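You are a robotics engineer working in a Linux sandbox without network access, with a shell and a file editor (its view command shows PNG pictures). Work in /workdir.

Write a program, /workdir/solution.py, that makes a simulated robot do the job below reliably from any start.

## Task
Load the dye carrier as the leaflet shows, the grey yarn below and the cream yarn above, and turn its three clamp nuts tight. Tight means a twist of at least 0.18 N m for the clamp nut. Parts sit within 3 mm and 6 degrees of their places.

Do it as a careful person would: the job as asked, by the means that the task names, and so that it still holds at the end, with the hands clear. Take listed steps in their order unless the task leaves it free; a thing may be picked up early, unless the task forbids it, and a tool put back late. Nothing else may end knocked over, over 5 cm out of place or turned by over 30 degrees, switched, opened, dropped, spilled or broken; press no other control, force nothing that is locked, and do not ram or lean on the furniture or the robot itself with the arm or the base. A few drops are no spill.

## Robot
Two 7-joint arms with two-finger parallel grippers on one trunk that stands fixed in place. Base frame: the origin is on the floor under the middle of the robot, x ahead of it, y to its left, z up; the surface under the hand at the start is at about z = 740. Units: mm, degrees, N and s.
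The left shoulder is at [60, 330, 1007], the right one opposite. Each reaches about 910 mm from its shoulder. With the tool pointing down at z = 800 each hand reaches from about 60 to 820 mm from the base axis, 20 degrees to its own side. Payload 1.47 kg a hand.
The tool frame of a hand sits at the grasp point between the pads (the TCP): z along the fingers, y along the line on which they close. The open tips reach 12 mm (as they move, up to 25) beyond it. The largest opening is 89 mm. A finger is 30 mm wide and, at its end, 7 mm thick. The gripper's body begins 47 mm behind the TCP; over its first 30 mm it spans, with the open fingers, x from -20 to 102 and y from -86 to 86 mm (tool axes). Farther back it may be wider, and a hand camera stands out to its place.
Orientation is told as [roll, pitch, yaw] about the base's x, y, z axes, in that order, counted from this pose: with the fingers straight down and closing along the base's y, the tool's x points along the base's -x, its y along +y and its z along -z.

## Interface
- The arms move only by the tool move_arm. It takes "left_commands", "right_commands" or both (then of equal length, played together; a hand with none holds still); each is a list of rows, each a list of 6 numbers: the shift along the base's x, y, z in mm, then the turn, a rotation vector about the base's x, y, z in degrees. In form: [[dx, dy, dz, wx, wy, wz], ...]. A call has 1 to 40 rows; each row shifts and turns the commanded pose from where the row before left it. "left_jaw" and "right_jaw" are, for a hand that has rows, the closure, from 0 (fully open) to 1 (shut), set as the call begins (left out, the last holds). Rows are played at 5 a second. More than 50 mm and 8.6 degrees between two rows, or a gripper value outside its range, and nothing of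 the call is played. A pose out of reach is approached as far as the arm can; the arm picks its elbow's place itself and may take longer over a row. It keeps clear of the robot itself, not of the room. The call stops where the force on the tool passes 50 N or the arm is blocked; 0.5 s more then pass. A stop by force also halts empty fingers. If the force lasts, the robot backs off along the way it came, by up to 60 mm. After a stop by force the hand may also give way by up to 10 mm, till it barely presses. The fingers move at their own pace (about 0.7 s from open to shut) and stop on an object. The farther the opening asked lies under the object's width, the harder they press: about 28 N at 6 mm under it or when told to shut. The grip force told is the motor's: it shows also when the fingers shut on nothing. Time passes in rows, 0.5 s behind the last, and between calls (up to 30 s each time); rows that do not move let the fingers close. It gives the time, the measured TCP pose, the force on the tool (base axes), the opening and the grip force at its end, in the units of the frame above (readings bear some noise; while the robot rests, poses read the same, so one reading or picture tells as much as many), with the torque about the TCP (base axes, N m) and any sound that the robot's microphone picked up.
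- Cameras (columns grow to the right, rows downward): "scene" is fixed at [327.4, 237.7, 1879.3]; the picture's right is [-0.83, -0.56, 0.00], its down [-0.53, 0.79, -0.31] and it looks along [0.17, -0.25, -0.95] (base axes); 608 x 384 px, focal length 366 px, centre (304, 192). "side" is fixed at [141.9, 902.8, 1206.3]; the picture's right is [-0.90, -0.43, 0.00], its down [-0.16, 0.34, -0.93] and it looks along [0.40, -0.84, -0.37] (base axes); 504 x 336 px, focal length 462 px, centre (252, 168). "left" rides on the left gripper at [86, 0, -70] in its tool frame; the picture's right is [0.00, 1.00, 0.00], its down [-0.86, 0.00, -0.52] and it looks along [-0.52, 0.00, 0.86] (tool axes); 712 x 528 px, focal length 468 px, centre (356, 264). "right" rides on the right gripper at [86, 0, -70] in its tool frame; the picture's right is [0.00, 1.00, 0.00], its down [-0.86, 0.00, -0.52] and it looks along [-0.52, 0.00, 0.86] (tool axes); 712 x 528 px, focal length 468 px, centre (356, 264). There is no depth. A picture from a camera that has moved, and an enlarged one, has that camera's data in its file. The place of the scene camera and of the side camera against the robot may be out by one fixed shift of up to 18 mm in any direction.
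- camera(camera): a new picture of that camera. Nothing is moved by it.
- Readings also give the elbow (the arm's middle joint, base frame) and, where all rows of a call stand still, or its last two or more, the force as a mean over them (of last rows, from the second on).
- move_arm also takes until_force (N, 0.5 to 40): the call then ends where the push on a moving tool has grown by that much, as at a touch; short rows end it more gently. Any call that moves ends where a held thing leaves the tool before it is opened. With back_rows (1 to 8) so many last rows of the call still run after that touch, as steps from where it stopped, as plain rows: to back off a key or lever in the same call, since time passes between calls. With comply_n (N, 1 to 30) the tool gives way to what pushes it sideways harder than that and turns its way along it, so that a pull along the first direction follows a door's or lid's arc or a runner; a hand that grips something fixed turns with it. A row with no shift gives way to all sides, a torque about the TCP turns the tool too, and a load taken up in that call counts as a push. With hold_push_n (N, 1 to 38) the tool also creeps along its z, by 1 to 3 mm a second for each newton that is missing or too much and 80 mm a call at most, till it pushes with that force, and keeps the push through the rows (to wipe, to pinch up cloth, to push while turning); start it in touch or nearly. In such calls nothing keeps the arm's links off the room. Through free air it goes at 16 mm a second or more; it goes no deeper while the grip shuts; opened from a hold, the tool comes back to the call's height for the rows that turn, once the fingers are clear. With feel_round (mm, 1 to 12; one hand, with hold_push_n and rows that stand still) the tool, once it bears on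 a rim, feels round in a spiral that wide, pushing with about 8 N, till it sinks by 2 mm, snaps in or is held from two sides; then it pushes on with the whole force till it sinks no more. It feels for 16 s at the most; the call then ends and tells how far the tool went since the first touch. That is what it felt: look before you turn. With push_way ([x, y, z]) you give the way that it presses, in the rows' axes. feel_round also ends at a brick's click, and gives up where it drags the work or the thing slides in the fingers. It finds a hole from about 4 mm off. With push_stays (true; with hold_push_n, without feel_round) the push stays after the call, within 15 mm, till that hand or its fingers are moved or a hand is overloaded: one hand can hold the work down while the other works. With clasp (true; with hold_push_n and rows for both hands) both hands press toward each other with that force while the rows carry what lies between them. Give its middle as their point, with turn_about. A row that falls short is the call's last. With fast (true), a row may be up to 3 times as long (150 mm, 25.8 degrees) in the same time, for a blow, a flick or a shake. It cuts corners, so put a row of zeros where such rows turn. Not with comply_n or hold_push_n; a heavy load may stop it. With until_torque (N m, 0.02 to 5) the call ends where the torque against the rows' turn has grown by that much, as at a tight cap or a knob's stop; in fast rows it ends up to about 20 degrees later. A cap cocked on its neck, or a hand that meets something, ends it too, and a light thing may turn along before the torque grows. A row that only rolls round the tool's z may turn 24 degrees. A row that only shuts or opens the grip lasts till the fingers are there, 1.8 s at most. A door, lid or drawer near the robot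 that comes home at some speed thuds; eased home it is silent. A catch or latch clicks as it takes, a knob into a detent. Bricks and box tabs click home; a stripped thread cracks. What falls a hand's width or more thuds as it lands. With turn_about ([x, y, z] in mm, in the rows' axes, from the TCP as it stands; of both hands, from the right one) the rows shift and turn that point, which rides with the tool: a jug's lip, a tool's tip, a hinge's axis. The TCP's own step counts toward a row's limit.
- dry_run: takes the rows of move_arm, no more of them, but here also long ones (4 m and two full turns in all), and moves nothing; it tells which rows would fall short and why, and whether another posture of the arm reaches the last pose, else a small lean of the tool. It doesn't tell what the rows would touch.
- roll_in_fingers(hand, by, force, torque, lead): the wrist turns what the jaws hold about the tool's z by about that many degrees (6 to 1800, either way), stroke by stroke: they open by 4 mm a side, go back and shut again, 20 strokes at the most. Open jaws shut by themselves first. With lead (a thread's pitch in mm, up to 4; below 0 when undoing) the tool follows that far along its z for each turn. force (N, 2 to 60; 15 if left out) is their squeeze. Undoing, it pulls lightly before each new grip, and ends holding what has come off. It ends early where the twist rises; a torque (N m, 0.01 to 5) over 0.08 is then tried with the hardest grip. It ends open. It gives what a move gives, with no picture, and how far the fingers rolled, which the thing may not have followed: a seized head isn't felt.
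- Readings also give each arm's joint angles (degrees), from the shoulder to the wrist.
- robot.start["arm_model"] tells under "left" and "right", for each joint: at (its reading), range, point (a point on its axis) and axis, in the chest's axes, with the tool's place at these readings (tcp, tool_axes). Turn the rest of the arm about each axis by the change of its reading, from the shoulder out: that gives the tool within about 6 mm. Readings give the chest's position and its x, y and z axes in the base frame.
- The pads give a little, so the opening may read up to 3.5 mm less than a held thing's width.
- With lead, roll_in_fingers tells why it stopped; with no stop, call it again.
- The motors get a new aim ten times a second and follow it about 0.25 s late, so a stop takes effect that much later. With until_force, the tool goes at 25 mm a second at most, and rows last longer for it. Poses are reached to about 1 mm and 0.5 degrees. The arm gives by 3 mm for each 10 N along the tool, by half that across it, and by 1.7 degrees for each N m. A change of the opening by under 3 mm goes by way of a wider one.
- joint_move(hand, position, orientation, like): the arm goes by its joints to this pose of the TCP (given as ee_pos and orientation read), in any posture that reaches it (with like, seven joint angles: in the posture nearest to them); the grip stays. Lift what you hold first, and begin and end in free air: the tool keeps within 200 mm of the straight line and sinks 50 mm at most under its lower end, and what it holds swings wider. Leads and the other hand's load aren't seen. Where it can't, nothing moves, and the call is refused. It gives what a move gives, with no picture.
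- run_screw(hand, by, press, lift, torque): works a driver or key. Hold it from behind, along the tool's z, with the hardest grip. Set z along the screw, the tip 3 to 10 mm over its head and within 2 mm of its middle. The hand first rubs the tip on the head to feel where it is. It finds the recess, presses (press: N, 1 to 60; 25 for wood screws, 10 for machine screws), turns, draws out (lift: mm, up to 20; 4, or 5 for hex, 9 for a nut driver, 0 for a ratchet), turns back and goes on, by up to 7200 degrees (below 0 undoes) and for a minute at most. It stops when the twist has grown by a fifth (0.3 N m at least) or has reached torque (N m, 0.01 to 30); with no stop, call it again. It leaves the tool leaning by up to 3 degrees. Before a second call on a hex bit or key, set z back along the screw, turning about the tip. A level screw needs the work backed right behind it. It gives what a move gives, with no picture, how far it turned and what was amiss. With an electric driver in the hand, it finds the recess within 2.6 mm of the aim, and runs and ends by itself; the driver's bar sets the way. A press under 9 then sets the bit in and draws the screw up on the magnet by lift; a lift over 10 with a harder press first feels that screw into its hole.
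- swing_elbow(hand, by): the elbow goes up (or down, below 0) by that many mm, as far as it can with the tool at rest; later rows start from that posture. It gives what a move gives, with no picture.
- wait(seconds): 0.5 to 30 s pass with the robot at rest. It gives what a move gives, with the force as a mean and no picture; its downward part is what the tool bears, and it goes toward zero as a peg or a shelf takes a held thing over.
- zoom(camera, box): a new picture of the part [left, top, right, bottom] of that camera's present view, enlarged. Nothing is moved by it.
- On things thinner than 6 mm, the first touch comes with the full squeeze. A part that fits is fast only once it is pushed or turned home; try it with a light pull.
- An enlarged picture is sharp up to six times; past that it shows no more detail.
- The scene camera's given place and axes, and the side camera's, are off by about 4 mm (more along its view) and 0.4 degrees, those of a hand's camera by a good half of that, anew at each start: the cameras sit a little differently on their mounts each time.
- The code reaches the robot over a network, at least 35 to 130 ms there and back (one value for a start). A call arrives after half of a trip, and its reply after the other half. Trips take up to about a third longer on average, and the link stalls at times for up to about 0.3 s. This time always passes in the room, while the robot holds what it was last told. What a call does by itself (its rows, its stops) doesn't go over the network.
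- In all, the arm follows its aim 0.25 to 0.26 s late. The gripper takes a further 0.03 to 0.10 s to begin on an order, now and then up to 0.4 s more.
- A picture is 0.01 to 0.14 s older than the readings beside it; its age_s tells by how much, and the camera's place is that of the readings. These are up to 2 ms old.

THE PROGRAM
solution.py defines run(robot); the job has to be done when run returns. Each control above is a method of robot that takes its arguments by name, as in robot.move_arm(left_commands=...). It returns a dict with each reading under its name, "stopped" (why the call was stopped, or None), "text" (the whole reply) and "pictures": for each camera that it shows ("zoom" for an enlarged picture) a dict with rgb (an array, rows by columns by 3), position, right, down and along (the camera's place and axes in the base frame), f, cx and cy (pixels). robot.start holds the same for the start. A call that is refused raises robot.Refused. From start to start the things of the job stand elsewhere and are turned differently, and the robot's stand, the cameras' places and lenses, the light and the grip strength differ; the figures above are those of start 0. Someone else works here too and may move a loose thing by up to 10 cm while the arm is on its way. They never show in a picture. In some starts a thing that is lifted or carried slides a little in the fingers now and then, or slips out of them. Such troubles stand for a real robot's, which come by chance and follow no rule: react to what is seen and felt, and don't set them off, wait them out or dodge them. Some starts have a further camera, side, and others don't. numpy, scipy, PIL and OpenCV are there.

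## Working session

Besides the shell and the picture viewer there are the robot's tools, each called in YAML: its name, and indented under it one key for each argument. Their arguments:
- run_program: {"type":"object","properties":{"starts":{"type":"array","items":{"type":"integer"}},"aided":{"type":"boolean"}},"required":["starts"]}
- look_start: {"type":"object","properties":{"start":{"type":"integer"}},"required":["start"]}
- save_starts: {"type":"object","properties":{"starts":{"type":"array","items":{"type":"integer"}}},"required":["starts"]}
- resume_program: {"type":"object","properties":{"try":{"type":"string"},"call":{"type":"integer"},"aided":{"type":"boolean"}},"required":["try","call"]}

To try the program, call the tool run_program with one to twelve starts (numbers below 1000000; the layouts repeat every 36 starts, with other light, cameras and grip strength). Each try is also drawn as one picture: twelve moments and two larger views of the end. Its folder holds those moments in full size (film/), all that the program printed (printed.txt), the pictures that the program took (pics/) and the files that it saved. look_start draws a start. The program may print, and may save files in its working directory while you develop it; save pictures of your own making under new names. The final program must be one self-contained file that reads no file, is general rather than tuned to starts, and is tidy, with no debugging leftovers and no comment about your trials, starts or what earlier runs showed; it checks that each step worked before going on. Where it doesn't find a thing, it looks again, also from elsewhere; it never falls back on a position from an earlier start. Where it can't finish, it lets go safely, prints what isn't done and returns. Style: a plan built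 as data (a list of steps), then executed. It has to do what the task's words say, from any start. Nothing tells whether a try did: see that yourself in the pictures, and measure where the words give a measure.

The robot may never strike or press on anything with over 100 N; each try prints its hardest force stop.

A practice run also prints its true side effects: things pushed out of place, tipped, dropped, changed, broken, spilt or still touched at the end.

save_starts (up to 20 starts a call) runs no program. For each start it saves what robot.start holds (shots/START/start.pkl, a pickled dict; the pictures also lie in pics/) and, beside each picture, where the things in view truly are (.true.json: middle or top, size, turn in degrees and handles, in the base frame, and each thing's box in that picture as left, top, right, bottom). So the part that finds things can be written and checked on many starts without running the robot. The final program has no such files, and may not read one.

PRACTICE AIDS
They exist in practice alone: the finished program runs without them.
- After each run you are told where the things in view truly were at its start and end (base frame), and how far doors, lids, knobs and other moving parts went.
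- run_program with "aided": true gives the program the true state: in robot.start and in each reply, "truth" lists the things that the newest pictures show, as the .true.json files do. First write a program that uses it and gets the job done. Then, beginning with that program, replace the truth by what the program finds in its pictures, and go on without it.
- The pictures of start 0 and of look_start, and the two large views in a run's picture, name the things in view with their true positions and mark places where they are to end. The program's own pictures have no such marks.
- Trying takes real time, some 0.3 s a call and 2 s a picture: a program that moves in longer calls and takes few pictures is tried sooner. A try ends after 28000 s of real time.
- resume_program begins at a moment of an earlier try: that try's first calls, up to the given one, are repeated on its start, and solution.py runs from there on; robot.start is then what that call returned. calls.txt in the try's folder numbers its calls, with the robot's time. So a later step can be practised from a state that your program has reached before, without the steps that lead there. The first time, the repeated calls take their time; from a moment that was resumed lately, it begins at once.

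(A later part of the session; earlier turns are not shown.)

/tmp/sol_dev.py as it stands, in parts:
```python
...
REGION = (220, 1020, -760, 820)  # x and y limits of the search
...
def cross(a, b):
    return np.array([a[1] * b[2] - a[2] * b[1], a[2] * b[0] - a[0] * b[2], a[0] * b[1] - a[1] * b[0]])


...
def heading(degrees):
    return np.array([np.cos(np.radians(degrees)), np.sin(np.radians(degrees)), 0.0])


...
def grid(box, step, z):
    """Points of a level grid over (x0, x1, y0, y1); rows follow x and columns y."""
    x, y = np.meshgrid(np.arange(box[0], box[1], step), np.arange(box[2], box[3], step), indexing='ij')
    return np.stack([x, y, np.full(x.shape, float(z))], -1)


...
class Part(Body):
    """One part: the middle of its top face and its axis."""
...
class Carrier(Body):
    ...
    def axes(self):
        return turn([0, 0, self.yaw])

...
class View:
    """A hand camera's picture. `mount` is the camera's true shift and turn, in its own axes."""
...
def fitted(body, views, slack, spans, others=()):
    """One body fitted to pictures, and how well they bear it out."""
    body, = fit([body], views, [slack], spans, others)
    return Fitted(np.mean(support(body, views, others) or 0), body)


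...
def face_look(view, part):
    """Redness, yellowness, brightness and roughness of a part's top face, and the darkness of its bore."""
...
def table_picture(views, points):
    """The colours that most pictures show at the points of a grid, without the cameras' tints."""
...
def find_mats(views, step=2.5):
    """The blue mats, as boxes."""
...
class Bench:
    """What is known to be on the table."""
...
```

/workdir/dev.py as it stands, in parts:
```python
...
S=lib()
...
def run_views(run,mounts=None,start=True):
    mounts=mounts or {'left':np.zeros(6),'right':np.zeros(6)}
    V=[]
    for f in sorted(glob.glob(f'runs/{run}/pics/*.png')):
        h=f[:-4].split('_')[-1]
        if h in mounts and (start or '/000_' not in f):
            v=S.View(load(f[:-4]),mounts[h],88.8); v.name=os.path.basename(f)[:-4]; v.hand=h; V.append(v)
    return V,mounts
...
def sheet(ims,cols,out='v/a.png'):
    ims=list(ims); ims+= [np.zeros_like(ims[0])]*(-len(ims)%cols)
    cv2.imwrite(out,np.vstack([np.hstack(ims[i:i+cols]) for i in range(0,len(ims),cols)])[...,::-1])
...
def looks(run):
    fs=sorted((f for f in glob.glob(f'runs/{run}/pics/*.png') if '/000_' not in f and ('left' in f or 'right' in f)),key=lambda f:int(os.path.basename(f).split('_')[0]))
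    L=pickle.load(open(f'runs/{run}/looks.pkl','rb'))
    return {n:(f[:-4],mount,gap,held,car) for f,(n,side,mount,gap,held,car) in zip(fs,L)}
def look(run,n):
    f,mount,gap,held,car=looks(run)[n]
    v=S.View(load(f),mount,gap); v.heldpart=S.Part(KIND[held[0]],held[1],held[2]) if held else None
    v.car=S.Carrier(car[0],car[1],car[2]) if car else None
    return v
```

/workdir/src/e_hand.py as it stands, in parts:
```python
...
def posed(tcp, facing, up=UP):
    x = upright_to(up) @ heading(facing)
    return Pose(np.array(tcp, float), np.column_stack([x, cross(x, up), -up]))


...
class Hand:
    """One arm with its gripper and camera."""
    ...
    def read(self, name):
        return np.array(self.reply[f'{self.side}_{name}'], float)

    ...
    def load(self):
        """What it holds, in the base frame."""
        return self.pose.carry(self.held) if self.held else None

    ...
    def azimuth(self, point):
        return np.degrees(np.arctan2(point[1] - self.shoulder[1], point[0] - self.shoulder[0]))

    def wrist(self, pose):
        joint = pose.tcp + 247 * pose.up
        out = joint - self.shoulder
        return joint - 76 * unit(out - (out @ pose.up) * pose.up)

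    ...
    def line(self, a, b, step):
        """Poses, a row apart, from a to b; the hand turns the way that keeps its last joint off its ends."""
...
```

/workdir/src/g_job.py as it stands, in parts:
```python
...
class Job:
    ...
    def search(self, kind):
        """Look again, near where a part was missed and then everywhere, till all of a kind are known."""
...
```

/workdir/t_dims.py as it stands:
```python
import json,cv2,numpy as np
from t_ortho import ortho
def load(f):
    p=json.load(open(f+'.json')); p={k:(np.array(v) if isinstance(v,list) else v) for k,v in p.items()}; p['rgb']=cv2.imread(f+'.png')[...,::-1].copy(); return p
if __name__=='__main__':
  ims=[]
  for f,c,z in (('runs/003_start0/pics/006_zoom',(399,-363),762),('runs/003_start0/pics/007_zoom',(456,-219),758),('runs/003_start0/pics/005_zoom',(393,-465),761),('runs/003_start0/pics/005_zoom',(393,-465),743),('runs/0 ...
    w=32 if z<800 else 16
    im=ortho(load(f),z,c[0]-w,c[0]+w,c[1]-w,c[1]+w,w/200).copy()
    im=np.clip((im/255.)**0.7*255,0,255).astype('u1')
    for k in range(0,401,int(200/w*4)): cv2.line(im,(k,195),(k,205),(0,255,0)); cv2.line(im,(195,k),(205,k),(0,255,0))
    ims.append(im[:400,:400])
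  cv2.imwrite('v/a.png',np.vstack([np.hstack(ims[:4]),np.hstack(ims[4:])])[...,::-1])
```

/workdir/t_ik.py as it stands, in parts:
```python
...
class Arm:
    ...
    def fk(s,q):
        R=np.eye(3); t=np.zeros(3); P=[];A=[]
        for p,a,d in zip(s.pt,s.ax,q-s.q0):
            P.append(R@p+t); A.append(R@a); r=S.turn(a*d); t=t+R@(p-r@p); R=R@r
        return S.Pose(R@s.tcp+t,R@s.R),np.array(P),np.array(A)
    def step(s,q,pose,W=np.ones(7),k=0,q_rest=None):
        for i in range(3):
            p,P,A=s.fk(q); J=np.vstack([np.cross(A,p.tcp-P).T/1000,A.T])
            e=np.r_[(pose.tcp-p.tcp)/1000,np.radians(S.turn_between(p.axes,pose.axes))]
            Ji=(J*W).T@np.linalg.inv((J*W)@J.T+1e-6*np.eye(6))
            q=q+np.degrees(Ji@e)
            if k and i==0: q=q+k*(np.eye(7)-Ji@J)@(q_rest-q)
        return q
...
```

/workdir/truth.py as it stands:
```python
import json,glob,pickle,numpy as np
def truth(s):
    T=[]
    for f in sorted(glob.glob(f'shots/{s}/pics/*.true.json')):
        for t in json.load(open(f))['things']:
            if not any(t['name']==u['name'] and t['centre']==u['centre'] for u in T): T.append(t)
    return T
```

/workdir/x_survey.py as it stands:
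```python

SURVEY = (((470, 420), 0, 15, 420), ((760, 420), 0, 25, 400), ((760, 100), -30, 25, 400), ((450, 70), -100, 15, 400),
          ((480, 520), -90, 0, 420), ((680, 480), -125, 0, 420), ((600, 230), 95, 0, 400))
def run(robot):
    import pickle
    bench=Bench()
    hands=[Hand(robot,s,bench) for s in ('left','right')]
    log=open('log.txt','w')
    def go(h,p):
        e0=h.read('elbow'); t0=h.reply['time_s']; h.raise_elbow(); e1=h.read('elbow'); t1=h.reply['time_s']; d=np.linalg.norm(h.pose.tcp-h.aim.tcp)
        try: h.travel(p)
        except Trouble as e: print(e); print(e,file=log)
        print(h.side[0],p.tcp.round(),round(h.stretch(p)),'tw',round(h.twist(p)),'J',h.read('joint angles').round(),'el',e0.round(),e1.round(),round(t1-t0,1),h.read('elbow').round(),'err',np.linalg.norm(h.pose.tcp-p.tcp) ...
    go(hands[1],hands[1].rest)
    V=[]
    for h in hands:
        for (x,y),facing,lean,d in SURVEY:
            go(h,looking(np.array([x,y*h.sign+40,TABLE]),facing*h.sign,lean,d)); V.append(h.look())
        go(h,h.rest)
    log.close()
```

```bash
cd /workdir && for s in 9 10 13 17 5 11; do echo == $s; cat runs/018_start$s/printed.txt | cut -c1-150 | uniq -c | head -8; grep -n "confirm None" runs/018_start$s/log.txt | head -4; done
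cat > t_conf.py <<'E'
from dev import *
import sys,re
for s in (9,10,13,17,5,11):
    run=f'018_start{s}'
    lines=open(f'runs/{run}/log.txt').read().split('\n')
    L=looks(run); done=0
    for i,l in enumerate(lines):
        if 'confirm None' in l and done<2:
            done+=1
            n=int(l.split()[0])
            pk=[x for x in lines[:i] if ' pick ' in x and 'G(' in x][-1]
            m=re.search(r'(left|right) (steel|grey |red s|cream|clamp)\[([^\]]*)\]',pk)
            kind=[k for k in S.LAYERS if k.name[:5]==m.group(2)][0]
            part=S.Part(kind,np.array(m.group(3).split(),float))
            ns=[k for k in L if int(pk.split()[0])<k<=n]
            V=[look(run,k) for k in ns]
            tr,p=S.fitted(part,V,S.LEVEL,(4,2))
            print(s,ns,kind.name,p.top,round(tr,2),kind.look)
            for v in V: print('    ',np.array(S.face_look(v,p)),'tint',v.tint)
E
OMP_NUM_THREADS=1 python3 t_conf.py
```

```text
== 9
      2 Trouble with "put a steel seat on spindle 1": a steel seat is not where it was
      9 Trouble with "put a steel seat on spindle 2": a steel seat is not where it was
      1 Not done: put a steel seat on spindle 2; put a steel seat on spindle 3; put a grey yarn package on spindle 1; put a grey yarn package on spindle 2; pu
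7:  34  117.1    confirm None 0 [0.72]
16:  46  148.4    confirm None 0 [0.72]
48:  80  224.8    confirm None 0 [0.71]
57:  92  252.5    confirm None 0 [0.7]
== 10
      1 Trouble with "put a clamp nut on spindle 1": a clamp nut is not where it was
      9 Trouble with "put a clamp nut on spindle 2": a clamp nut is not where it was
      1 Not done: put a clamp nut on spindle 2; turn the nut on spindle 2 tight; put a clamp nut on spindle 3; turn the nut on spindle 3 tight
288: 324  647.4    confirm None 0 [0.84 0.89]
369: 410  861.3    confirm None 0 [0.83 0.9 ]
379: 418  873.7    confirm None 0 [0.83 0.91]
389: 426  886.0    confirm None 0 [0.84 0.91]
== 13
      1 Trouble with "put a clamp nut on spindle 1": a clamp nut is not where it was
      9 Trouble with "put a clamp nut on spindle 3": a clamp nut is not where it was
      1 Not done: put a clamp nut on spindle 3; turn the nut on spindle 3 tight
288: 342  653.7    confirm None 0 [0.85]
437: 514 1075.9    confirm None 0 [0.84]
446: 524 1091.6    confirm None 0 [0.83]
455: 534 1107.3    confirm None 0 [0.83]
== 17
      1 Trouble with "put a steel seat on spindle 1": the fingers did not close on the steel seat
      9 Trouble with "put a steel seat on spindle 3": a steel seat is not where it was
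      1 Not done: put a steel seat on spindle 3; put a grey yarn package on spindle 1; put a grey yarn package on spindle 2; put a grey yarn package on spindl
72:  99  241.8    confirm None 0 [0.76 0.76]
82: 107  255.3    confirm None 0 [0.73 0.78]
92: 115  269.3    confirm None 0 [0.74 0.78]
102: 123  283.5    confirm None 0 [0.72 0.79]
== 5
      1 Trouble with "put a steel seat on spindle 3": a steel seat is not where it was
      8 Trouble with "put a steel seat on spindle 3": the fingers met something beside a steel seat
      1 Not done: put a steel seat on spindle 3; put a grey yarn package on spindle 1; put a grey yarn package on spindle 2; put a grey yarn package on spindl
57:  91  214.5    confirm None 0 [0.77 0.84]
== 11
      1 Trouble with "put a grey yarn package on spindle 3": a grey yarn package is not where it was
      1 Trouble with "turn the nut on spindle 1 tight": the right hand was stopped: stopped in row 19 (right hand): the arm was blocked (forearm o
      1 Trouble with "turn the nut on spindle 2 tight": the right hand was stopped: stopped in row 19 (right hand): the arm was blocked (forearm o
      1 Done.
129: 162  361.1    confirm None 0 [0.7  0.08]
9 [34] steel seat [ 519.68 -250.97  764.23] 0.71 ((-0.1, 0.1), (-0.25, 0.1), (-0.45, 2), (0, 0.06))
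     [ 0.07  0.18 -0.02  0.01  0.94] tint [-0.03 -0.01]
9 [46] steel seat [ 519.84 -251.14  764.41] 0.7 ((-0.1, 0.1), (-0.25, 0.1), (-0.45, 2), (0, 0.06))
     [ 0.07  0.17 -0.03  0.01  0.93] tint [-0.03 -0.01]
10 [322, 324] clamp nut [ 598.26 -287.36  770.83] 0.87 ((-0.1, 0.1), (-0.2, 0.08), (-1.5, -0.2), (0, 0.04))
     [ 0.02 -0.01 -0.63  0.01  0.57] tint [0.02 0.13]
     [ 0.1   0.2  -0.52  0.01  0.55] tint [-0.05 -0.08]
10 [408, 410] clamp nut [ 598.48 -287.52  771.13] 0.87 ((-0.1, 0.1), (-0.2, 0.08), (-1.5, -0.2), (0, 0.04))
     [ 0.02 -0.01 -0.64  0.01  0.56] tint [0.02 0.13]
     [ 0.1   0.19 -0.52  0.01  0.55] tint [-0.05 -0.08]
13 [342] clamp nut [ 524.95 -357.37  771.21] 0.86 ((-0.1, 0.1), (-0.2, 0.08), (-1.5, -0.2), (0, 0.04))
     [ 0.07  0.15 -0.47  0.01  0.57] tint [ 0.01 -0.02]
13 [514] clamp nut [ 525.05 -357.15  771.53] 0.84 ((-0.1, 0.1), (-0.2, 0.08), (-1.5, -0.2), (0, 0.04))
     [ 0.07  0.15 -0.46  0.01  0.55] tint [ 0.01 -0.02]
17 [97, 99] steel seat [ 535.73 -209.52  763.3 ] 0.76 ((-0.1, 0.1), (-0.25, 0.1), (-0.45, 2), (0, 0.06))
     [0.03 0.09 0.4  0.01 1.11] tint [-0.05 -0.04]
     [0.05 0.12 0.28 0.01 1.03] tint [-0.05 -0.04]
17 [105, 107] steel seat [ 535.59 -209.25  763.11] 0.75 ((-0.1, 0.1), (-0.25, 0.1), (-0.45, 2), (0, 0.06))
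     [0.03 0.08 0.4  0.01 1.13] tint [-0.05 -0.03]
     [0.05 0.12 0.27 0.01 1.01] tint [-0.06 -0.04]
5 [89, 91] steel seat [ 378.46 -398.17  750.89] 0.86 ((-0.1, 0.1), (-0.25, 0.1), (-0.45, 2), (0, 0.06))
     [0.03 0.06 0.56 0.01 0.97] tint [0.07 0.13]
     [0.08 0.17 0.49 0.01 0.86] tint [0.03 0.03]
11 [160, 162] grey yarn package [373.12 616.47 777.73] 0.42 ((-0.1, 0.07), (-0.15, 0.05), (-0.9, 0.25), (0.02, 1))
     [ 0.01 -0.02 -0.29  0.11  0.95] tint [0.01 0.08]
     [-0.    0.    0.15  0.01 -0.01] tint [0.   0.08]
```

```bash
cd /workdir && cat > t_tint.py <<'E'
from dev import *
import sys
for s in (3,5,6,7,8,9,10,11,12,13,14,17):
    run=f'018_start{s}'
    L=looks(run); ns=list(L)
    for h in('left','right'):
        T=np.array([look(run,n).tint for n in ns if h in L[n][0].split('/')[-1]])
        print(s,h,'survey',T[:7,1],'later pct',np.percentile(T[7:,1],[0,10,50,90,100]) if len(T)>7 else '')
E
OMP_NUM_THREADS=1 python3 t_tint.py
python3 - <<'E'
import sys; sys.path.insert(0,'/workdir')
from truth import truth
for t in truth(5):
    if 'board' in t['name'] or 'seat' in t['name']: print(t)
E
```

```text
3 left survey [0.17 0.19 0.18 0.19 0.18 0.19 0.18] later pct [-0.04  0.17  0.19  0.19  0.2 ]
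3 right survey [0.14 0.13 0.07 0.12 0.14 0.13 0.13] later pct [-0.07  0.11  0.12  0.14  0.15]
5 left survey [0.18 0.23 0.22 0.2  0.23 0.23 0.22] later pct 
5 right survey [0.25 0.26 0.26 0.24 0.09 0.25 0.25] later pct [0.03 0.24 0.25 0.26 0.26]
6 left survey [0.06 0.07 0.07 0.06 0.21 0.06 0.06] later pct [0.06 0.06 0.06 0.07 0.2 ]
6 right survey [0.12 0.12 0.11 0.11 0.13 0.12 0.12] later pct [0.1  0.1  0.11 0.12 0.12]
7 left survey [0.19 0.21 0.17 0.15 0.19 0.19 0.12] later pct [0.13 0.13 0.15 0.15 0.15]
7 right survey [0.14 0.14 0.14 0.13 0.15 0.14 0.1 ] later pct [0.13 0.13 0.13 0.14 0.14]
8 left survey [0.14 0.15 0.15 0.14 0.14 0.14 0.14] later pct [0.11 0.13 0.14 0.14 0.15]
8 right survey [0.18 0.18 0.18 0.16 0.19 0.18 0.15] later pct [0.07 0.16 0.17 0.18 0.19]
9 left survey [0.23 0.25 0.25 0.23 0.22 0.23 0.22] later pct 
9 right survey [0.19 0.2  0.2  0.18 0.2  0.2  0.13] later pct [-0.02 -0.01  0.19  0.19  0.2 ]
10 left survey [0.1  0.11 0.11 0.1  0.12 0.11 0.1 ] later pct [0.09 0.1  0.1  0.11 0.12]
10 right survey [0.16 0.16 0.15 0.13 0.16 0.16 0.14] later pct [-0.08 -0.08  0.13  0.15  0.17]
11 left survey [0.09 0.09 0.09 0.09 0.09 0.09 0.09] later pct [0.08 0.08 0.09 0.09 0.1 ]
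11 right survey [0.07 0.06 0.05 0.05 0.06 0.06 0.05] later pct [0.04 0.04 0.05 0.07 0.07]
12 left survey [0.04 0.04 0.08 0.03 0.04 0.04 0.04] later pct [0.03 0.03 0.04 0.05 0.05]
12 right survey [0.07 0.07 0.1  0.06 0.08 0.07 0.06] later pct [0.05 0.05 0.06 0.07 0.19]
13 left survey [0.08 0.09 0.06 0.07 0.09 0.09 0.08] later pct [0.06 0.06 0.07 0.08 0.09]
13 right survey [0.2  0.21 0.18 0.2  0.19 0.2  0.19] later pct [-0.03 -0.02  0.2   0.2   0.21]
14 left survey [0.11 0.12 0.12 0.11 0.12 0.12 0.12] later pct [0.11 0.11 0.11 0.12 0.12]
14 right survey [0.12 0.12 0.12 0.11 0.12 0.12 0.12] later pct [0.   0.1  0.11 0.12 0.16]
17 left survey [0.16 0.2  0.2  0.17 0.17 0.17 0.15] later pct [-0.04 -0.04 -0.04 -0.03 -0.03]
17 right survey [0.18 0.22 0.21 0.18 0.19 0.19 0.18] later pct [0.16 0.17 0.19 0.21 0.21]
{'name': 'steel seat', 'centre': [423.0, 81.0, 746.0], 'size': [36.0, 34.0, 13.0], 'yaw': -84.0, 'tilt': 0, 'foot_top_z': [740.0, 753.0], 'box': [280, 139, 322, 182]}
{'name': 'steel seat', 'centre': [606.0, -159.0, 746.0], 'size': [36.0, 34.0, 13.0], 'yaw': -30.0, 'tilt': 0, 'foot_top_z': [740.0, 753.0], 'box': [72, 307, 111, 339]}
{'name': 'steel seat', 'centre': [378.0, -398.0, 746.0], 'size': [36.0, 34.0, 13.0], 'yaw': 21.0, 'tilt': 0, 'foot_top_z': [740.0, 753.0]}
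```

```bash
cd /workdir && cat > t_mat.py <<'E'
from dev import *
import sys
ims=[]
for s in map(int,sys.argv[1:]):
    run=f'018_start{s}'
    L=looks(run); ns=list(L)
    M={h:[L[n][1] for n in ns if h in L[n][0].split('/')[-1]][-1] for h in('left','right')}
    V=[]
    for n in ns[:14]:
        h=L[n][0].split('_')[-1]
        v=S.View(load(L[n][0]),M[h],88.8); V.append(v)
    mats=S.find_mats(V)
    pts=S.grid(S.REGION,2.5,749); pic=S.table_picture(V,pts)
    im=np.clip((np.exp(pic)-12)*1.4,0,255).astype('u1').copy()
    for m in mats:
        c=np.array([m.middle+m.axes@(m.half*[a,b,0]) for a,b in((1,1),(1,-1),(-1,-1),(-1,1))])
        cv2.polylines(im,[np.int32(np.c_[(c[:,1]-S.REGION[2])/2.5,(c[:,0]-S.REGION[0])/2.5])],True,(255,0,0))
        print(s,'mat',m.middle,m.half*2,np.degrees(np.arctan2(m.axes[1,0],m.axes[0,0])).round(1))
    for t in truth(s):
        if 'board' in t['name']: print('   true',t['centre'],t.get('size'),t.get('yaw'))
    ims.append(im[::-1,::-1])
sheet(ims,2)
E
OMP_NUM_THREADS=1 python3 t_mat.py 5 7 9 17
```

```text
5 mat [564.32 284.73 740.  ] [201.3  289.67  18.  ] 88.1
7 mat [ 595. -280.  740.] [235. 275.  18.] 90.0
7 mat [612.85 379.82 740.  ] [288.13 196.2   18.  ] 1.7
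9 mat [534.02 374.47 740.  ] [284.6  197.12  18.  ] 3.6
9 mat [ 545. -280.  740.] [235. 275.  18.] 90.0
17 mat [537.55 398.   740.  ] [287.79 197.66  18.  ] 3.6
17 mat [ 545.   -228.75  740.  ] [275.  237.5  18. ] 0.0
```

View /workdir/v/a.png

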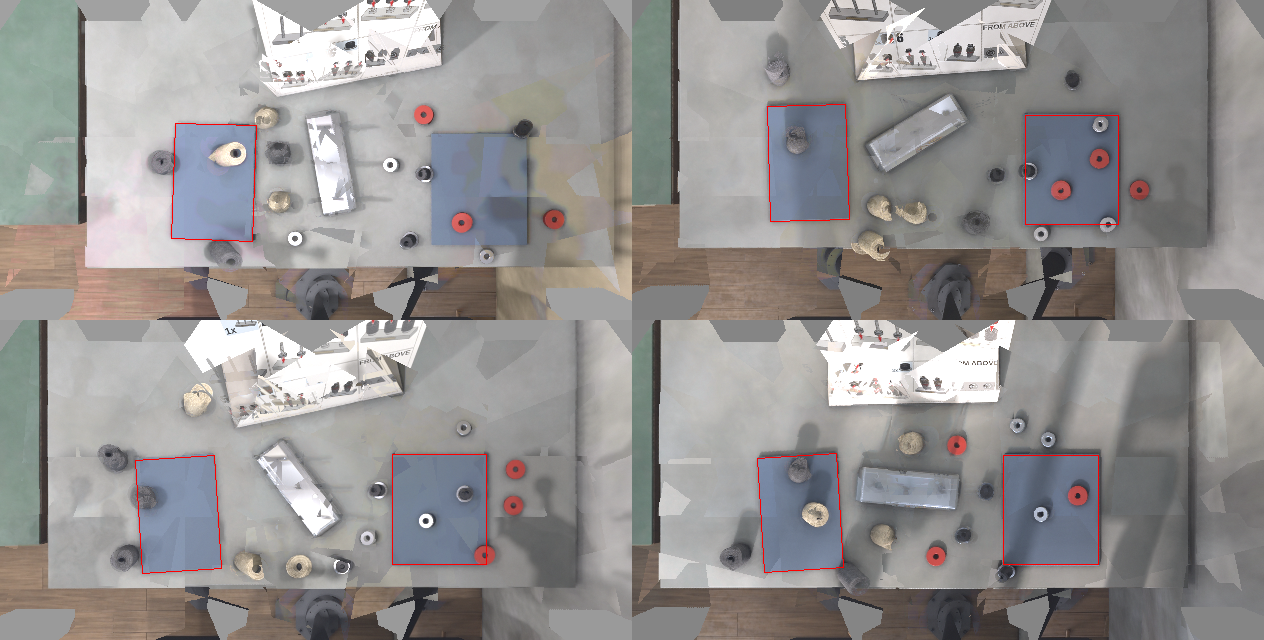

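```bash
cd /workdir && cat > t_mat2.py <<'E'
from dev import *
import sys
def survey(run):
    if os.path.exists(f'runs/{run}/looks.pkl'):
        L=looks(run); ns=list(L)
        M={h:[L[n][1] for n in ns if h in L[n][0].split('/')[-1]][-1] for h in('left','right')}
        V=[]
        for n in ns[:14]:
            h=L[n][0].split('_')[-1]
            v=S.View(load(L[n][0]),M[h],88.8); v.hand=h; V.append(v)
    else: V,M=run_views(run,start=False)
    for h in M:
        t=np.median([v.tint for v in V if v.hand==h],axis=0)
        for v in V:
            if v.hand==h: v.tint=t
    return V
ims=[]
for run in sorted(glob.glob('runs/01[478]_*'))+['runs/010_start24','runs/010_start33','runs/012_start15','runs/012_start16']:
    V=survey(run[5:])
    pts=S.grid((300,850,-560,620),2.5,749); pic=S.table_picture(V,pts)
    b=cv2.medianBlur(pic[...,2]-pic[...,0],5)
    print(run,np.percentile(b,[50,60,70,75,80,85,90,95,99]))
    ims.append(np.repeat(np.clip(b*500+60,0,255).astype('u1')[::-1,::-1,None],3,2)[::2,::2])
sheet(ims,5)
E
OMP_NUM_THREADS=1 python3 t_mat2.py; ./tr 018_start11 "TROUBLE" 8 12 2; grep -n "" runs/018_start11/calls.txt | sed -n 1,5p
```

```text
runs/014_start0 [0.01 0.01 0.02 0.02 0.04 0.23 0.24 0.24 0.25]
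runs/014_start2 [0.   0.01 0.01 0.02 0.04 0.23 0.24 0.25 0.25]
runs/014_start4 [0.   0.01 0.02 0.02 0.05 0.22 0.23 0.24 0.25]
runs/017_start1 [0.   0.   0.01 0.02 0.08 0.23 0.23 0.24 0.24]
runs/017_start4 [0.   0.01 0.02 0.02 0.05 0.22 0.23 0.24 0.25]
runs/018_start10 [0.   0.01 0.02 0.03 0.06 0.25 0.25 0.26 0.26]
runs/018_start11 [0.   0.01 0.01 0.02 0.04 0.24 0.24 0.25 0.26]
runs/018_start12 [0.   0.01 0.01 0.02 0.05 0.23 0.24 0.24 0.24]
runs/018_start13 [-0.    0.01  0.02  0.03  0.06  0.23  0.23  0.25  0.25]
runs/018_start14 [0.01 0.01 0.01 0.02 0.04 0.22 0.24 0.24 0.25]
runs/018_start17 [-0.    0.01  0.02  0.04  0.1   0.22  0.23  0.24  0.24]
runs/018_start3 [0.   0.   0.01 0.04 0.06 0.23 0.24 0.24 0.25]
runs/018_start5 [-0.    0.    0.01  0.03  0.07  0.23  0.24  0.25  0.25]
runs/018_start6 [0.   0.01 0.01 0.03 0.08 0.23 0.24 0.24 0.24]
runs/018_start7 [0.   0.01 0.03 0.03 0.06 0.22 0.23 0.23 0.24]
runs/018_start8 [-0.    0.    0.01  0.03  0.06  0.23  0.24  0.24  0.24]
runs/018_start9 [-0.01 -0.    0.    0.02  0.07  0.23  0.23  0.24  0.25]
runs/010_start24 [0.   0.01 0.02 0.04 0.11 0.23 0.24 0.25 0.26]
runs/010_start33 [-0.01  0.01  0.02  0.03  0.08  0.23  0.24  0.26  0.27]
runs/012_start15 [0.   0.01 0.01 0.02 0.05 0.23 0.24 0.25 0.25]
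runs/012_start16 [-0.    0.    0.01  0.02  0.06  0.23  0.24  0.25  0.25]
 374 759.0 settled [-0.1 0.59 0.07] [0.04 -0.03 0.04]
 376 767.5 mv r 35 ['until_torque'] [534.1 165.1 905.5] F [0.9 -3.6 -0.4] T [0.06 -0.01 0.01] yaw 86.2 gap 32.2 27.7 
 376 767.5 stroke (279.90 False) [534.8 165.1 908.5]
 379 769.5 on_spindle clamp[534.33 165.23 895.65]
 379 769.5 tighten 0
 380 774.2 mv r 23 [] [453.2 -299.8 1044.6] F [-0.6 0.2 0.5] T [-0.02 -0.02 0.] yaw -174.3 gap 45.1 0.2 the arm was blocked (forearm on something outside); the comm
 380 774.2 TROUBLE tighten the right hand was stopped: stopped in row 19 (right hand): the arm was blocked (forearm on something outside); the commanded pose is now the measured one
 380 774.2 recover 
 382 775.9 mv r 1 [] [452.5 -300.3 1055.2] F [1. 0.2 0.] T [-0.01 0. -0.02] yaw -174.7 gap 54.8 0.0 
 384 777.0 tighten 0
 385 779.5 joint_move None
 388 788.0 car[450.42 173.84 740.]173.81 [0.79]
 388 788.0 on_spindle clamp[534.62 164.55 896.15][0. -0. 1.]
 389 790.4 mv l 8 uf [534.3 165.1 908.5] F [-0.3 -0.4 0.2] T [0.01 -0.01 -0.03] yaw -59.3 gap 44.0 0.0 
 393 794.2 settled [-0.02 0.43 -0.1] [-0.09 -0.05 -0.15]
 395 803.1 mv l 36 ['until_torque'] [534.4 164.6 904.9] F [-1. 1.6 0.2] T [0.02 0.02 -0.01] yaw 20.6 gap 31.8 28.0 
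1:1 6.6 s move_arm
2:2 8.8 s move_arm
3:3 10.2 s joint_move
4:4 17.5 s move_arm
5:5 17.6 s camera
```

View /workdir/v/a.png

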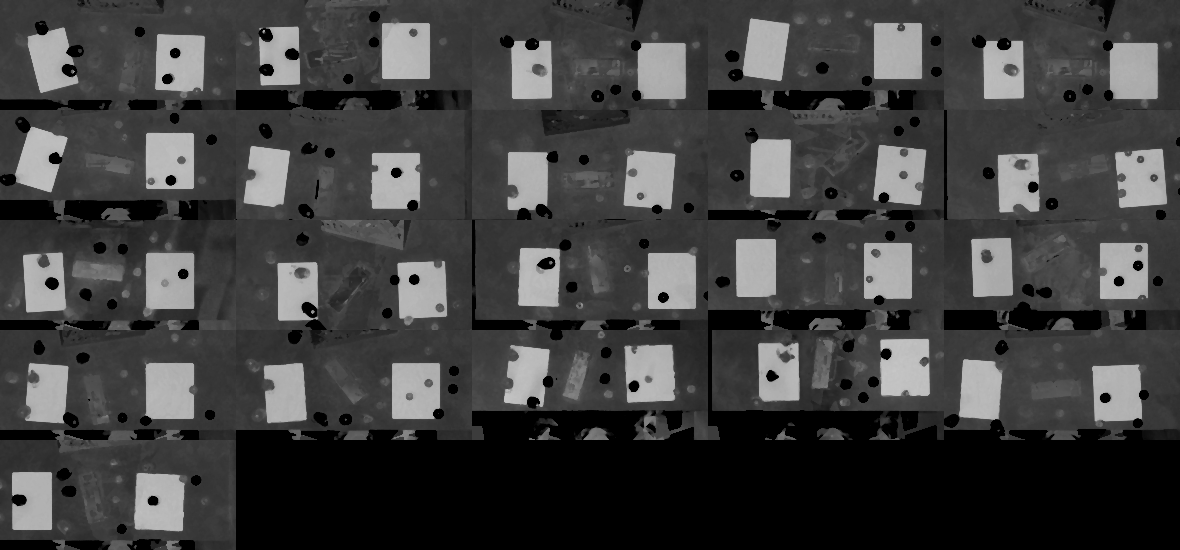

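```bash
cd /workdir && ls runs/018_start11/film | head -30; ./tr 018_start11 "blocked" 22 3 1 | cut -c1-200; cat t_ik2.py | head -60; python3 - <<'E'
import pickle
d=pickle.load(open('/workdir/shots/11/start.pkl','rb'))
print(d['arm_model']['right'])
E
```

```text
00_0s.png
01_51s.png
02_82s.png
03_166s.png
04_212s.png
05_323s.png
06_404s.png
07_560s.png
08_696s.png
09_974s.png
10_1157s.png
11_1308s.png
 351 699.6 settled [-0.31 0.44 -0.55] [-0.04 0.2 0.1]
 352 701.2 mv r 5 uf [684.8 -236.5 771.] F [-0.2 0.1 -0.1] T [0.01 -0.01 0.01] yaw -167.9 gap 44.4 0.0 
 354 703.1 settled [-0.21 -0.26 -0.65] [-0.02 0.1 -0.4]
 356 705.8 bring_over right 0
 358 712.8 held clamp[0.26 0.18 9.99][-0.01 -0. -1.] [0.77]
 358 712.8 car[449.41 174.74 740.]173.65 [0.86]
 360 714.9 held clamp[0.12 0.18 10.11][-0.01 -0. -1.] [0.74]
 360 714.9 car[449.5 174.72 740.]173.70 [0.85 0.75]
 365 720.5 settled [0.27 0.38 0.59] [-0.03 -0.24 0.03]
 366 721.8 mv r 3 uf [533.8 164.6 907.4] F [0.8 0.7 0.8] T [0. 0.04 -0.03] yaw -17.8 gap 31.1 27.9 STOP
 367 739.0 mv r 3 ['hold_push_n', 'feel_round', 'push_way'] [533.8 164.7 907.4] F [1.6 -1.6 4.] T [-0.04 0.05 0.04] yaw -21.8 gap 31.1 28.3 went since the first touch: [0.0, 0.1, 0.0]
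 368 746.0 mv r 32 ['until_torque'] [533.8 164.7 906.] F [0. -3.2 5.3] T [0.03 0.16 0.03] yaw 86.0 gap 31.1 27.9 
 368 746.0 stroke (251.90 False) [534. 164.8 906.4]
 374 759.0 settled [-0.1 0.59 0.07] [0.04 -0.03 0.04]
 376 767.5 mv r 35 ['until_torque'] [534.1 165.1 905.5] F [0.9 -3.6 -0.4] T [0.06 -0.01 0.01] yaw 86.2 gap 32.2 27.7 
 376 767.5 stroke (279.90 False) [534.8 165.1 908.5]
 379 769.5 on_spindle clamp[534.33 165.23 895.65]
 379 769.5 tighten 0
 380 774.2 mv r 23 [] [453.2 -299.8 1044.6] F [-0.6 0.2 0.5] T [-0.02 -0.02 0.] yaw -174.3 gap 45.1 0.2 the arm was blocked (forearm on something outside); the comm
 380 774.2 TROUBLE tighten the right hand was stopped: stopped in row 19 (right hand): the arm was blocked (forearm on something outside); the commanded pose is now the measured one
 380 774.2 recover 
from t_ik import *
d=pickle.load(open('shots/16/start.pkl','rb')); a=Arm(d['arm_model']['right']); h=S.Hand(types.SimpleNamespace(start=d),'right')
rng=np.random.default_rng(0)
def top(q,p):
    for i in range(60):
        _,P,A=a.fk(q); J=np.vstack([np.cross(A,p.tcp-P).T/1000,A.T]); n=np.linalg.svd(J)[2][-1]
        g=(np.cross(A[:3],P[3]-P[:3])[:,2]@n[:3])
        if abs(g)<2: break
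        q=a.step(q+n*np.clip(g*0.15,-4,4),p)
    return q
for reset in (0,1):
  q=a.q0.copy(); h.aim=h.pose; res=[]
  q=top(q,h.aim)
  while len(res)<150:
    p=S.posed([rng.uniform(310,750),rng.uniform(-430,200),rng.uniform(800,1000)],rng.uniform(-120,120))
    if not h.reaches(p) or abs(h.twist(p))>120: continue
    h.reply=dict(h.reply); h.reply['right_joint angles']=q; m=0
    for w in h.line(h.aim,p): q=a.step(q,w); m=min(m,a.fk(q)[1][3][1])
    res.append((m,q[2],q[6]+h.twist(p))); h.aim=p
    if reset: q=top(q,p)
  res=np.array(res); print(reset,np.percentile(res,[0,2,10,50,90,100],axis=0).T)
{'at': [39.97, -13.67, -1.97, 116.6, -0.48, 77.05, -141.82], 'range': [[-175.0, 175.0], [-116.0, 118.0], [-175.0, 175.0], [-3.0, 181.0], [-175.0, 175.0], [-95.0, 178.0], [-175.0, 175.0]], 'point': [[60.0, -330.0, 0.0], [60.0, -330.0, 0.0], [6.9, -374.5, 284.7], [47.2, -343.1, 297.1], [323.7, -126.6, 296.0], [323.7, -126.6, 296.0], [383.5, -79.7, 199.0]], 'axis': [[0.0, 0.0, 1.0], [-0.6424, 0.7664, 0.0], [-0.1811, -0.1518, 0.9717], [-0.6164, 0.7874, 0.0081], [0.7663, 0.6022, -0.2239], [-0.6179, 0.7863, 0.0], [0.0003, 0.0002, -1.0]], 'slides': [False, False, False, False, False, False, False], 'tcp': [383.5, -79.6, 49.2], 'tool_axes': [[-1.0, 0.0004, -0.0003], [0.0004, 1.0, 0.0002], [0.0003, 0.0002, -1.0]]}
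```

```bash
cd /workdir && ls shots/11/pics runs/018_start11/pics | head -20; cat t_ik.py; python3 - <<'E'
import cv2,numpy as np
a=cv2.imread('/workdir/runs/018_start11/film/08_696s.png'); b=cv2.imread('/workdir/runs/018_start11/film/09_974s.png'); print(a.shape)
c=cv2.imread('/workdir/shots/11/pics/000_scene.png'); c=cv2.resize(c,(a.shape[1],a.shape[0]))
cv2.imwrite('/workdir/v/a.png',np.hstack([a,b,c]))
E
```

```text
runs/018_start11/pics:
000_left.json
000_left.png
000_right.json
000_right.png
000_scene.json
000_scene.png
000_side.json
000_side.png
007_left.json
007_left.png
009_left.json
009_left.png
012_left.json
012_left.png
014_left.json
014_left.png
017_left.json
017_left.png
019_left.json
from dev import *
import types,re
from scipy.spatial.transform import Rotation as Rot
exec(open('x_survey.py').read().split('def run')[0])
class Arm:
    def __init__(s,m):
        s.q0=np.array(m['at']); s.pt=np.array(m['point'])+[0,0,1007]; s.ax=S.unit(np.array(m['axis'])); s.tcp=np.array(m['tcp'])+[0,0,1007]; s.R=np.array(m['tool_axes']).T
    def fk(s,q):
        R=np.eye(3); t=np.zeros(3); P=[];A=[]
        for p,a,d in zip(s.pt,s.ax,q-s.q0):
            P.append(R@p+t); A.append(R@a); r=S.turn(a*d); t=t+R@(p-r@p); R=R@r
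        return S.Pose(R@s.tcp+t,R@s.R),np.array(P),np.array(A)
    def step(s,q,pose,W=np.ones(7),k=0,q_rest=None):
        for i in range(3):
            p,P,A=s.fk(q); J=np.vstack([np.cross(A,p.tcp-P).T/1000,A.T])
            e=np.r_[(pose.tcp-p.tcp)/1000,np.radians(S.turn_between(p.axes,pose.axes))]
            Ji=(J*W).T@np.linalg.inv((J*W)@J.T+1e-6*np.eye(6))
            q=q+np.degrees(Ji@e)
            if k and i==0: q=q+k*(np.eye(7)-Ji@J)@(q_rest-q)
        return q
if __name__=='__main__':
  for s in (0,2,24,33,15):
    d=pickle.load(open(f'shots/{s}/start.pkl','rb'))
    L=[np.array(re.search(r'el \[(.*?)\]',l).group(1).split(),float) for l in open(f'runs/010_start{s}/printed.txt') if l[0]=='r']
    print(s,'start',d['right_elbow'],'true',[int(l[1]) for l in L])
    for k in (0,0.02):
      a=Arm(d['arm_model']['right']); h=S.Hand(types.SimpleNamespace(start=d),'right'); q=a.q0.copy(); out=[]
      for p in [h.rest]+[S.looking(np.array([x,-y,740.]),-f,l,dd) for (x,y),f,l,dd in SURVEY]+[h.rest]:
        for w in h.line(h.aim,p)+[p,p]: q=a.step(q,w,k=k,q_rest=a.q0)
        h.aim=p; h.reply=dict(h.reply); h.reply['right_joint angles']=q; out.append(int(a.fk(q)[1][3][1]))
      print('    k',k,out)
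  print([ (s,int(pickle.load(open(f'shots/{s}/start.pkl','rb'))['right_elbow'][1]),int(min(t['centre'][1] for t in truth(s)))) for s in range(36)])
(400, 640, 3)
```

View /workdir/v/a.png

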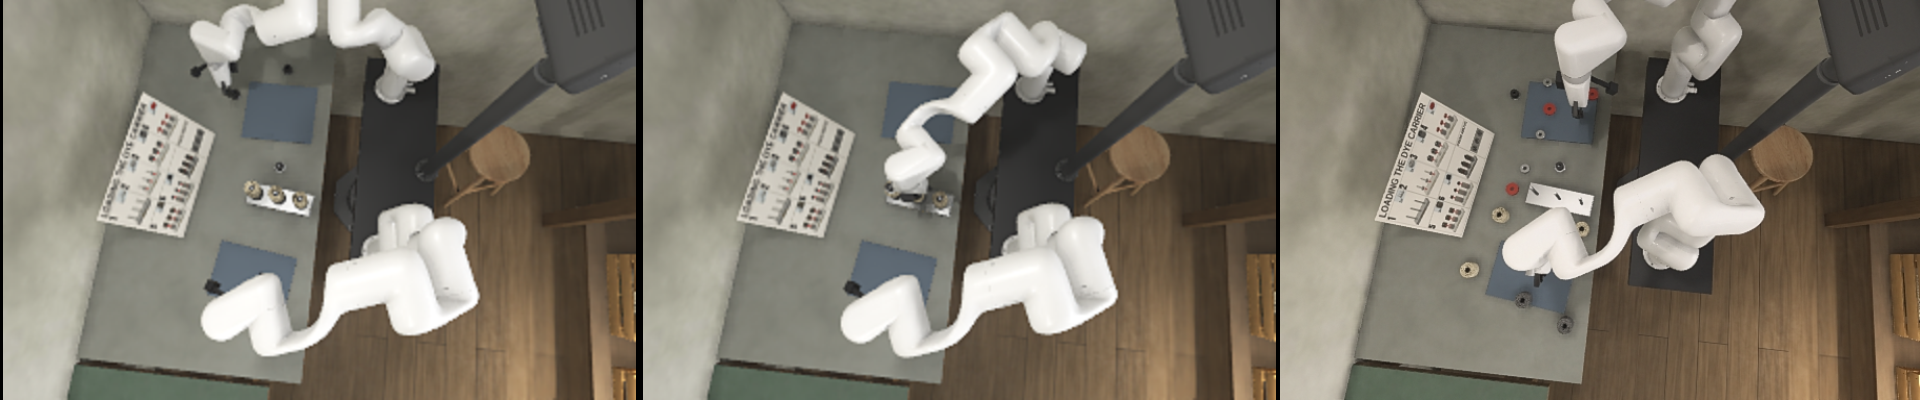

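```bash
cd /workdir && cat > t_ik3.py <<'E'
from t_ik import *
d=pickle.load(open('shots/11/start.pkl','rb')); a=Arm(d['arm_model']['right']); B=S.Bench(); h=S.Hand(types.SimpleNamespace(start=d),'right',B)
def top(q,p):
    for i in range(60):
        _,P,A=a.fk(q); J=np.vstack([np.cross(A,p.tcp-P).T/1000,A.T]); n=np.linalg.svd(J)[2][-1]
        g=(np.cross(A[:3],P[3]-P[:3])[:,2]@n[:3])
        if abs(g)<2: break
        q=a.step(q+n*np.clip(g*0.15,-4,4),p)
    return q
def aside(q,p):
    e=a.fk(q)[1][3]-h.shoulder
    return h.sign*e@S.heading(h.azimuth(h.wrist(p))+90), a.fk(q)[1][3][1]
def go(q,p,step=40,show=False):
    h.reply=dict(h.reply); h.reply['right_joint angles']=q
    for w in h.line(h.aim,p,step):
        q=a.step(q,w)
        if show: print(w.tcp,round(w.facing),np.array(aside(q,w)),q.round())
    h.aim=p
    return q
q=a.q0.copy()
q=go(q,S.posed([684,-236,800],12)); q=top(q,h.aim); print(aside(q,h.aim))
q=go(q,S.posed([534,165,940],160)); print(aside(q,h.aim))
for i in range(2):
    q=go(q,S.posed([534,165,907],46+135)); print(aside(q,h.aim))
    q=go(q,S.posed([534,165,907],46-135)); print(aside(q,h.aim))
q=go(q,h.rest,show=True)
E
OMP_NUM_THREADS=1 python3 t_ik3.py; grep -c joint_move runs/018_start*/log.txt; grep -n "joint_move" runs/018_start11/log.txt | head -40
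```

```text
(np.float64(-4.148322103457339), np.float64(-290.9652993867902))
(np.float64(29.779817274983696), np.float64(-161.44962627258406))
(np.float64(40.53384273609698), np.float64(-169.8952057551963))
(np.float64(-15.229970156559162), np.float64(-132.6892714752463))
(np.float64(40.62937883891705), np.float64(-169.9528377606012))
(np.float64(-15.116298315819028), np.float64(-132.77124168839782))
[527.73 129.33 917.2 ] -82 [ -18.19 -155.68] [ 52.  41. -11.  67.   8.  72. 122.]
[521.47  93.67 927.4 ] -74 [ -17.92 -179.31] [ 50.  33. -11.  78.   6.  69. 113.]
[515.2  58.  937.6] -67 [ -16.15 -203.01] [ 49.  27. -11.  87.   5.  67. 105.]
[508.93  22.33 947.8 ] -60 [ -13.68 -226.23] [ 47.  20. -10.  94.   4.  66.  95.]
[502.67 -13.33 958.  ] -53 [ -10.87 -248.52] [ 45.  15. -10. 100.   3.  65.  86.]
[496.4 -49.  968.2] -45 [  -7.77 -269.56] [ 43.  10. -11. 105.   2.  65.  77.]
[490.13 -84.67 978.4 ] -38 [  -4.19 -289.15] [ 41.   5. -12. 110.   1.  66.  67.]
[ 483.87 -120.33  988.6 ] -31 [   0.16 -307.18] [ 39.  -0. -13. 114.  -0.  67.  57.]
[ 477.6 -156.   998.8] -24 [   5.62 -323.63] [ 38.  -5. -15. 117.  -1.  68.  47.]
[ 471.33 -191.67 1009.  ] -16 [  12.46 -338.5 ] [ 36.  -9. -17. 119.  -3.  69.  37.]
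[ 465.07 -227.33 1019.2 ] -9 [  20.8  -351.81] [ 35. -12. -19. 121.  -4.  71.  27.]
[ 458.8 -263.  1029.4] -2 [  30.58 -363.59] [ 34. -16. -22. 122.  -6.  73.  17.]
[ 452.53 -298.67 1039.6 ] 5 [  41.55 -373.89] [ 33. -18. -24. 122.  -8.  75.   6.]
[ 446.27 -334.33 1049.8 ] 13 [  53.25 -382.82] [ 32. -21. -28. 121. -10.  77.  -4.]
[ 440. -370. 1060.] 20 [  65.05 -390.52] [ 32. -23. -31. 120. -12.  79. -15.]
runs/018_start10/log.txt:5
runs/018_start11/log.txt:16
runs/018_start12/log.txt:10
runs/018_start13/log.txt:5
runs/018_start14/log.txt:8
runs/018_start17/log.txt:2
runs/018_start3/log.txt:10
runs/018_start5/log.txt:5
runs/018_start6/log.txt:10
runs/018_start7/log.txt:1
runs/018_start8/log.txt:8
runs/018_start9/log.txt:1
2:   3   10.2     joint_move None
53:  82  204.0     joint_move None
77: 103  245.6     joint_move None
126: 158  350.1     joint_move None
160: 192  415.4     joint_move None
184: 215  460.1     joint_move None
209: 242  513.3     joint_move None
233: 265  555.0     joint_move None
234: 267  561.4     joint_move None
281: 319  643.7     joint_move None
292: 332  669.0     joint_move None
340: 385  779.5     joint_move None
384: 432  896.8     joint_move None
419: 467  986.1     joint_move None
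475: 528 1125.0     joint_move None
494: 551 1190.5     joint_move None
```

```bash
cd /workdir && export W=190; echo ==12; ./tr 018_start12 TROUBLE 9 8; echo ==8; ./tr 018_start8 TROUBLE 8 12; echo ==17;  ./tr 018_start17 TROUBLE 8 10; echo ==14; ./tr 018_start14 TROUBLE 5 8; grep -h SOUND runs/018_*/log.txt | cut -c13- | sort | uniq -c
```

```text
==12
 208 436.5 seated True [0.83]
 208 436.5 load red spacer 1
 208 436.5 search red spacer
 208 436.5 pick G(10.9 left red s[354.18 -305.62 757.48][-0.38 0.04 0.92] lean 32 f324)
 211 450.3 confirm red s[354.35 -306. 757.48][-0.38 0.02 0.92] 0.83 [0.81]
 212 453.7 mv l 21 uf [315.9 -297.5 894.4] F [-0.4 0.1 0.8] T [0.02 0.01 0.03] yaw 132.1 gap 88.8 0.1 
 213 453.7 confirm red s[354.44 -306.06 757.51][-0.37 -0. 0.93] 0.87 [0.83 0.9]
 215 457.8 mv l 12 uf [338.7 -299.6 840.5] F [-0.3 -0.3 0.1] T [0. 0.01 0.03] yaw 131.4 gap 62.1 0.0 
 215 457.8 TROUBLE settle the left hand did not get to its place
 215 457.8 recover 
 219 461.9 load red spacer 1
 219 461.9 search red spacer
 219 461.9 pick G(11.9 left red s[354.44 -306.06 757.51][-0.37 -0. 0.93] lean 32 f312)
 220 469.5 joint_move None
 222 472.5 confirm red s[354.25 -305.83 757.5][-0.38 0. 0.93] 0.85 [0.85]
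==8
 205 446.2 mv r 21 uf [423.6 -431.6 837.7] F [0.8 0.1 -0.5] T [-0.01 -0.02 -0.01] yaw 144.3 gap 88.7 0.1 
 206 446.2 confirm red s[425.05 -431.77 749.] 0.88 [0.92 0.84]
 208 450.5 mv r 12 uf [423.9 -431.7 778.4] F [0.2 -0.3 0.6] T [0. 0. 0.] yaw 143.7 gap 62.1 0.0 
 208 450.5 settled [-0.46 -0.43 -0.15] [-0.22 0.04 -0.33]
 209 451.7 mv r 3 uf [424.3 -431.8 765.7] F [-0.8 0. 0.] T [-0.01 0.01 0.] yaw 143.8 gap 62.1 0.1 
 209 451.7 settled [-0.06 -0.53 0.15] [-0.22 0.04 -0.23]
 210 453.1 TROUBLE pick the fingers did not close on the red spacer
 210 453.1 recover 
 214 458.0 load red spacer 1
 214 458.0 search red spacer
 214 458.0 pick G(2.2 right red s[432.84 -514.22 749.] lean 0 f336)
 215 463.6 joint_move None
 217 466.2 confirm red s[432.7 -514.44 749.] 0.9 [0.9]
 218 471.4 mv r 21 uf [432.4 -513.9 838.4] F [0.1 0.2 -0.5] T [0.01 -0.03 0.02] yaw 156.1 gap 88.9 0.2 
 219 471.4 confirm red s[432.93 -514.42 749.] 0.88 [0.9 0.86]
 221 475.8 mv r 13 uf [433.2 -514.5 777.5] F [0.5 0.3 1.] T [-0.01 0. 0.] yaw 156.0 gap 61.7 0.1 
==17
 35 121.4 mv r 21 uf [719.8 -222.5 838.2] F [-0.2 0.6 -0.3] T [-0.03 0. -0.04] yaw -167.8 gap 89.3 0.0 
 36 121.4 confirm steel[719.46 -222.4 753.] 0.82 [0.8 0.83]
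 38 125.7 mv r 12 uf [720.2 -222.5 782.7] F [-0.6 0.1 -0.2] T [0. -0.04 -0.02] yaw -167.8 gap 50.0 0.0 
 40 127.7 settled [-0.16 -0. 0.19] [-0. -0. -0.3]
 41 129.0 mv r 4 uf [719. -222.5 766.6] F [0. 0.2 0.7] T [0. -0.01 0.] yaw -168.3 gap 50.0 0.0 
 41 129.0 settled [-0.46 -0.1 0.19] [-0. -0. -0.3]
 42 130.2 TROUBLE pick the fingers did not close on the steel seat
 42 130.2 recover 
 46 135.0 load steel seat 0
 46 135.0 search steel seat
 46 135.0 pick G(7.6 right steel[714.23 -291.79 753.] lean 0 f0)
 48 146.7 confirm steel[714.3 -291.7 753.] 0.79 [0.77]
 49 151.9 mv r 21 uf [715.3 -291.5 838.2] F [-0.7 0.5 0.2] T [0. 0.03 -0.01] yaw 179.9 gap 89.1 0.0 
 50 151.9 confirm steel[714.28 -291.62 753.] 0.82 [0.79 0.83]
==14
 527 1094.4 settled [0.46 0.24 -0.05] [-0.2 -0.04 -0.4]
 528 1095.9 mv r 5 uf [512.1 -268. 779.5] F [-0.1 0.4 0.] T [-0.01 0. 0.02] yaw -168.4 gap 45.4 0.0 
 528 1095.9 settled [0.06 0.04 -0.25] [-0.2 -0.04 -0.4]
 530 1098.7 bring_over right 2
 532 1105.9 TROUBLE check_load the clamp nut has slid in the fingers
 532 1105.9 recover 
 534 1108.6 start_nut 2
 534 1108.6 bring_over right 2
 535 1109.8 joint_move None
 537 1112.0 held clamp[-0.17 0.02 18.08][-0.01 0.01 -1.] [0.78]
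 537 1112.0 car[563.51 -80.59 740.]103.08 [0.85]
 539 1114.0 held clamp[-0.31 0. 18.19][-0. 0.01 -1.] [0.79]
```

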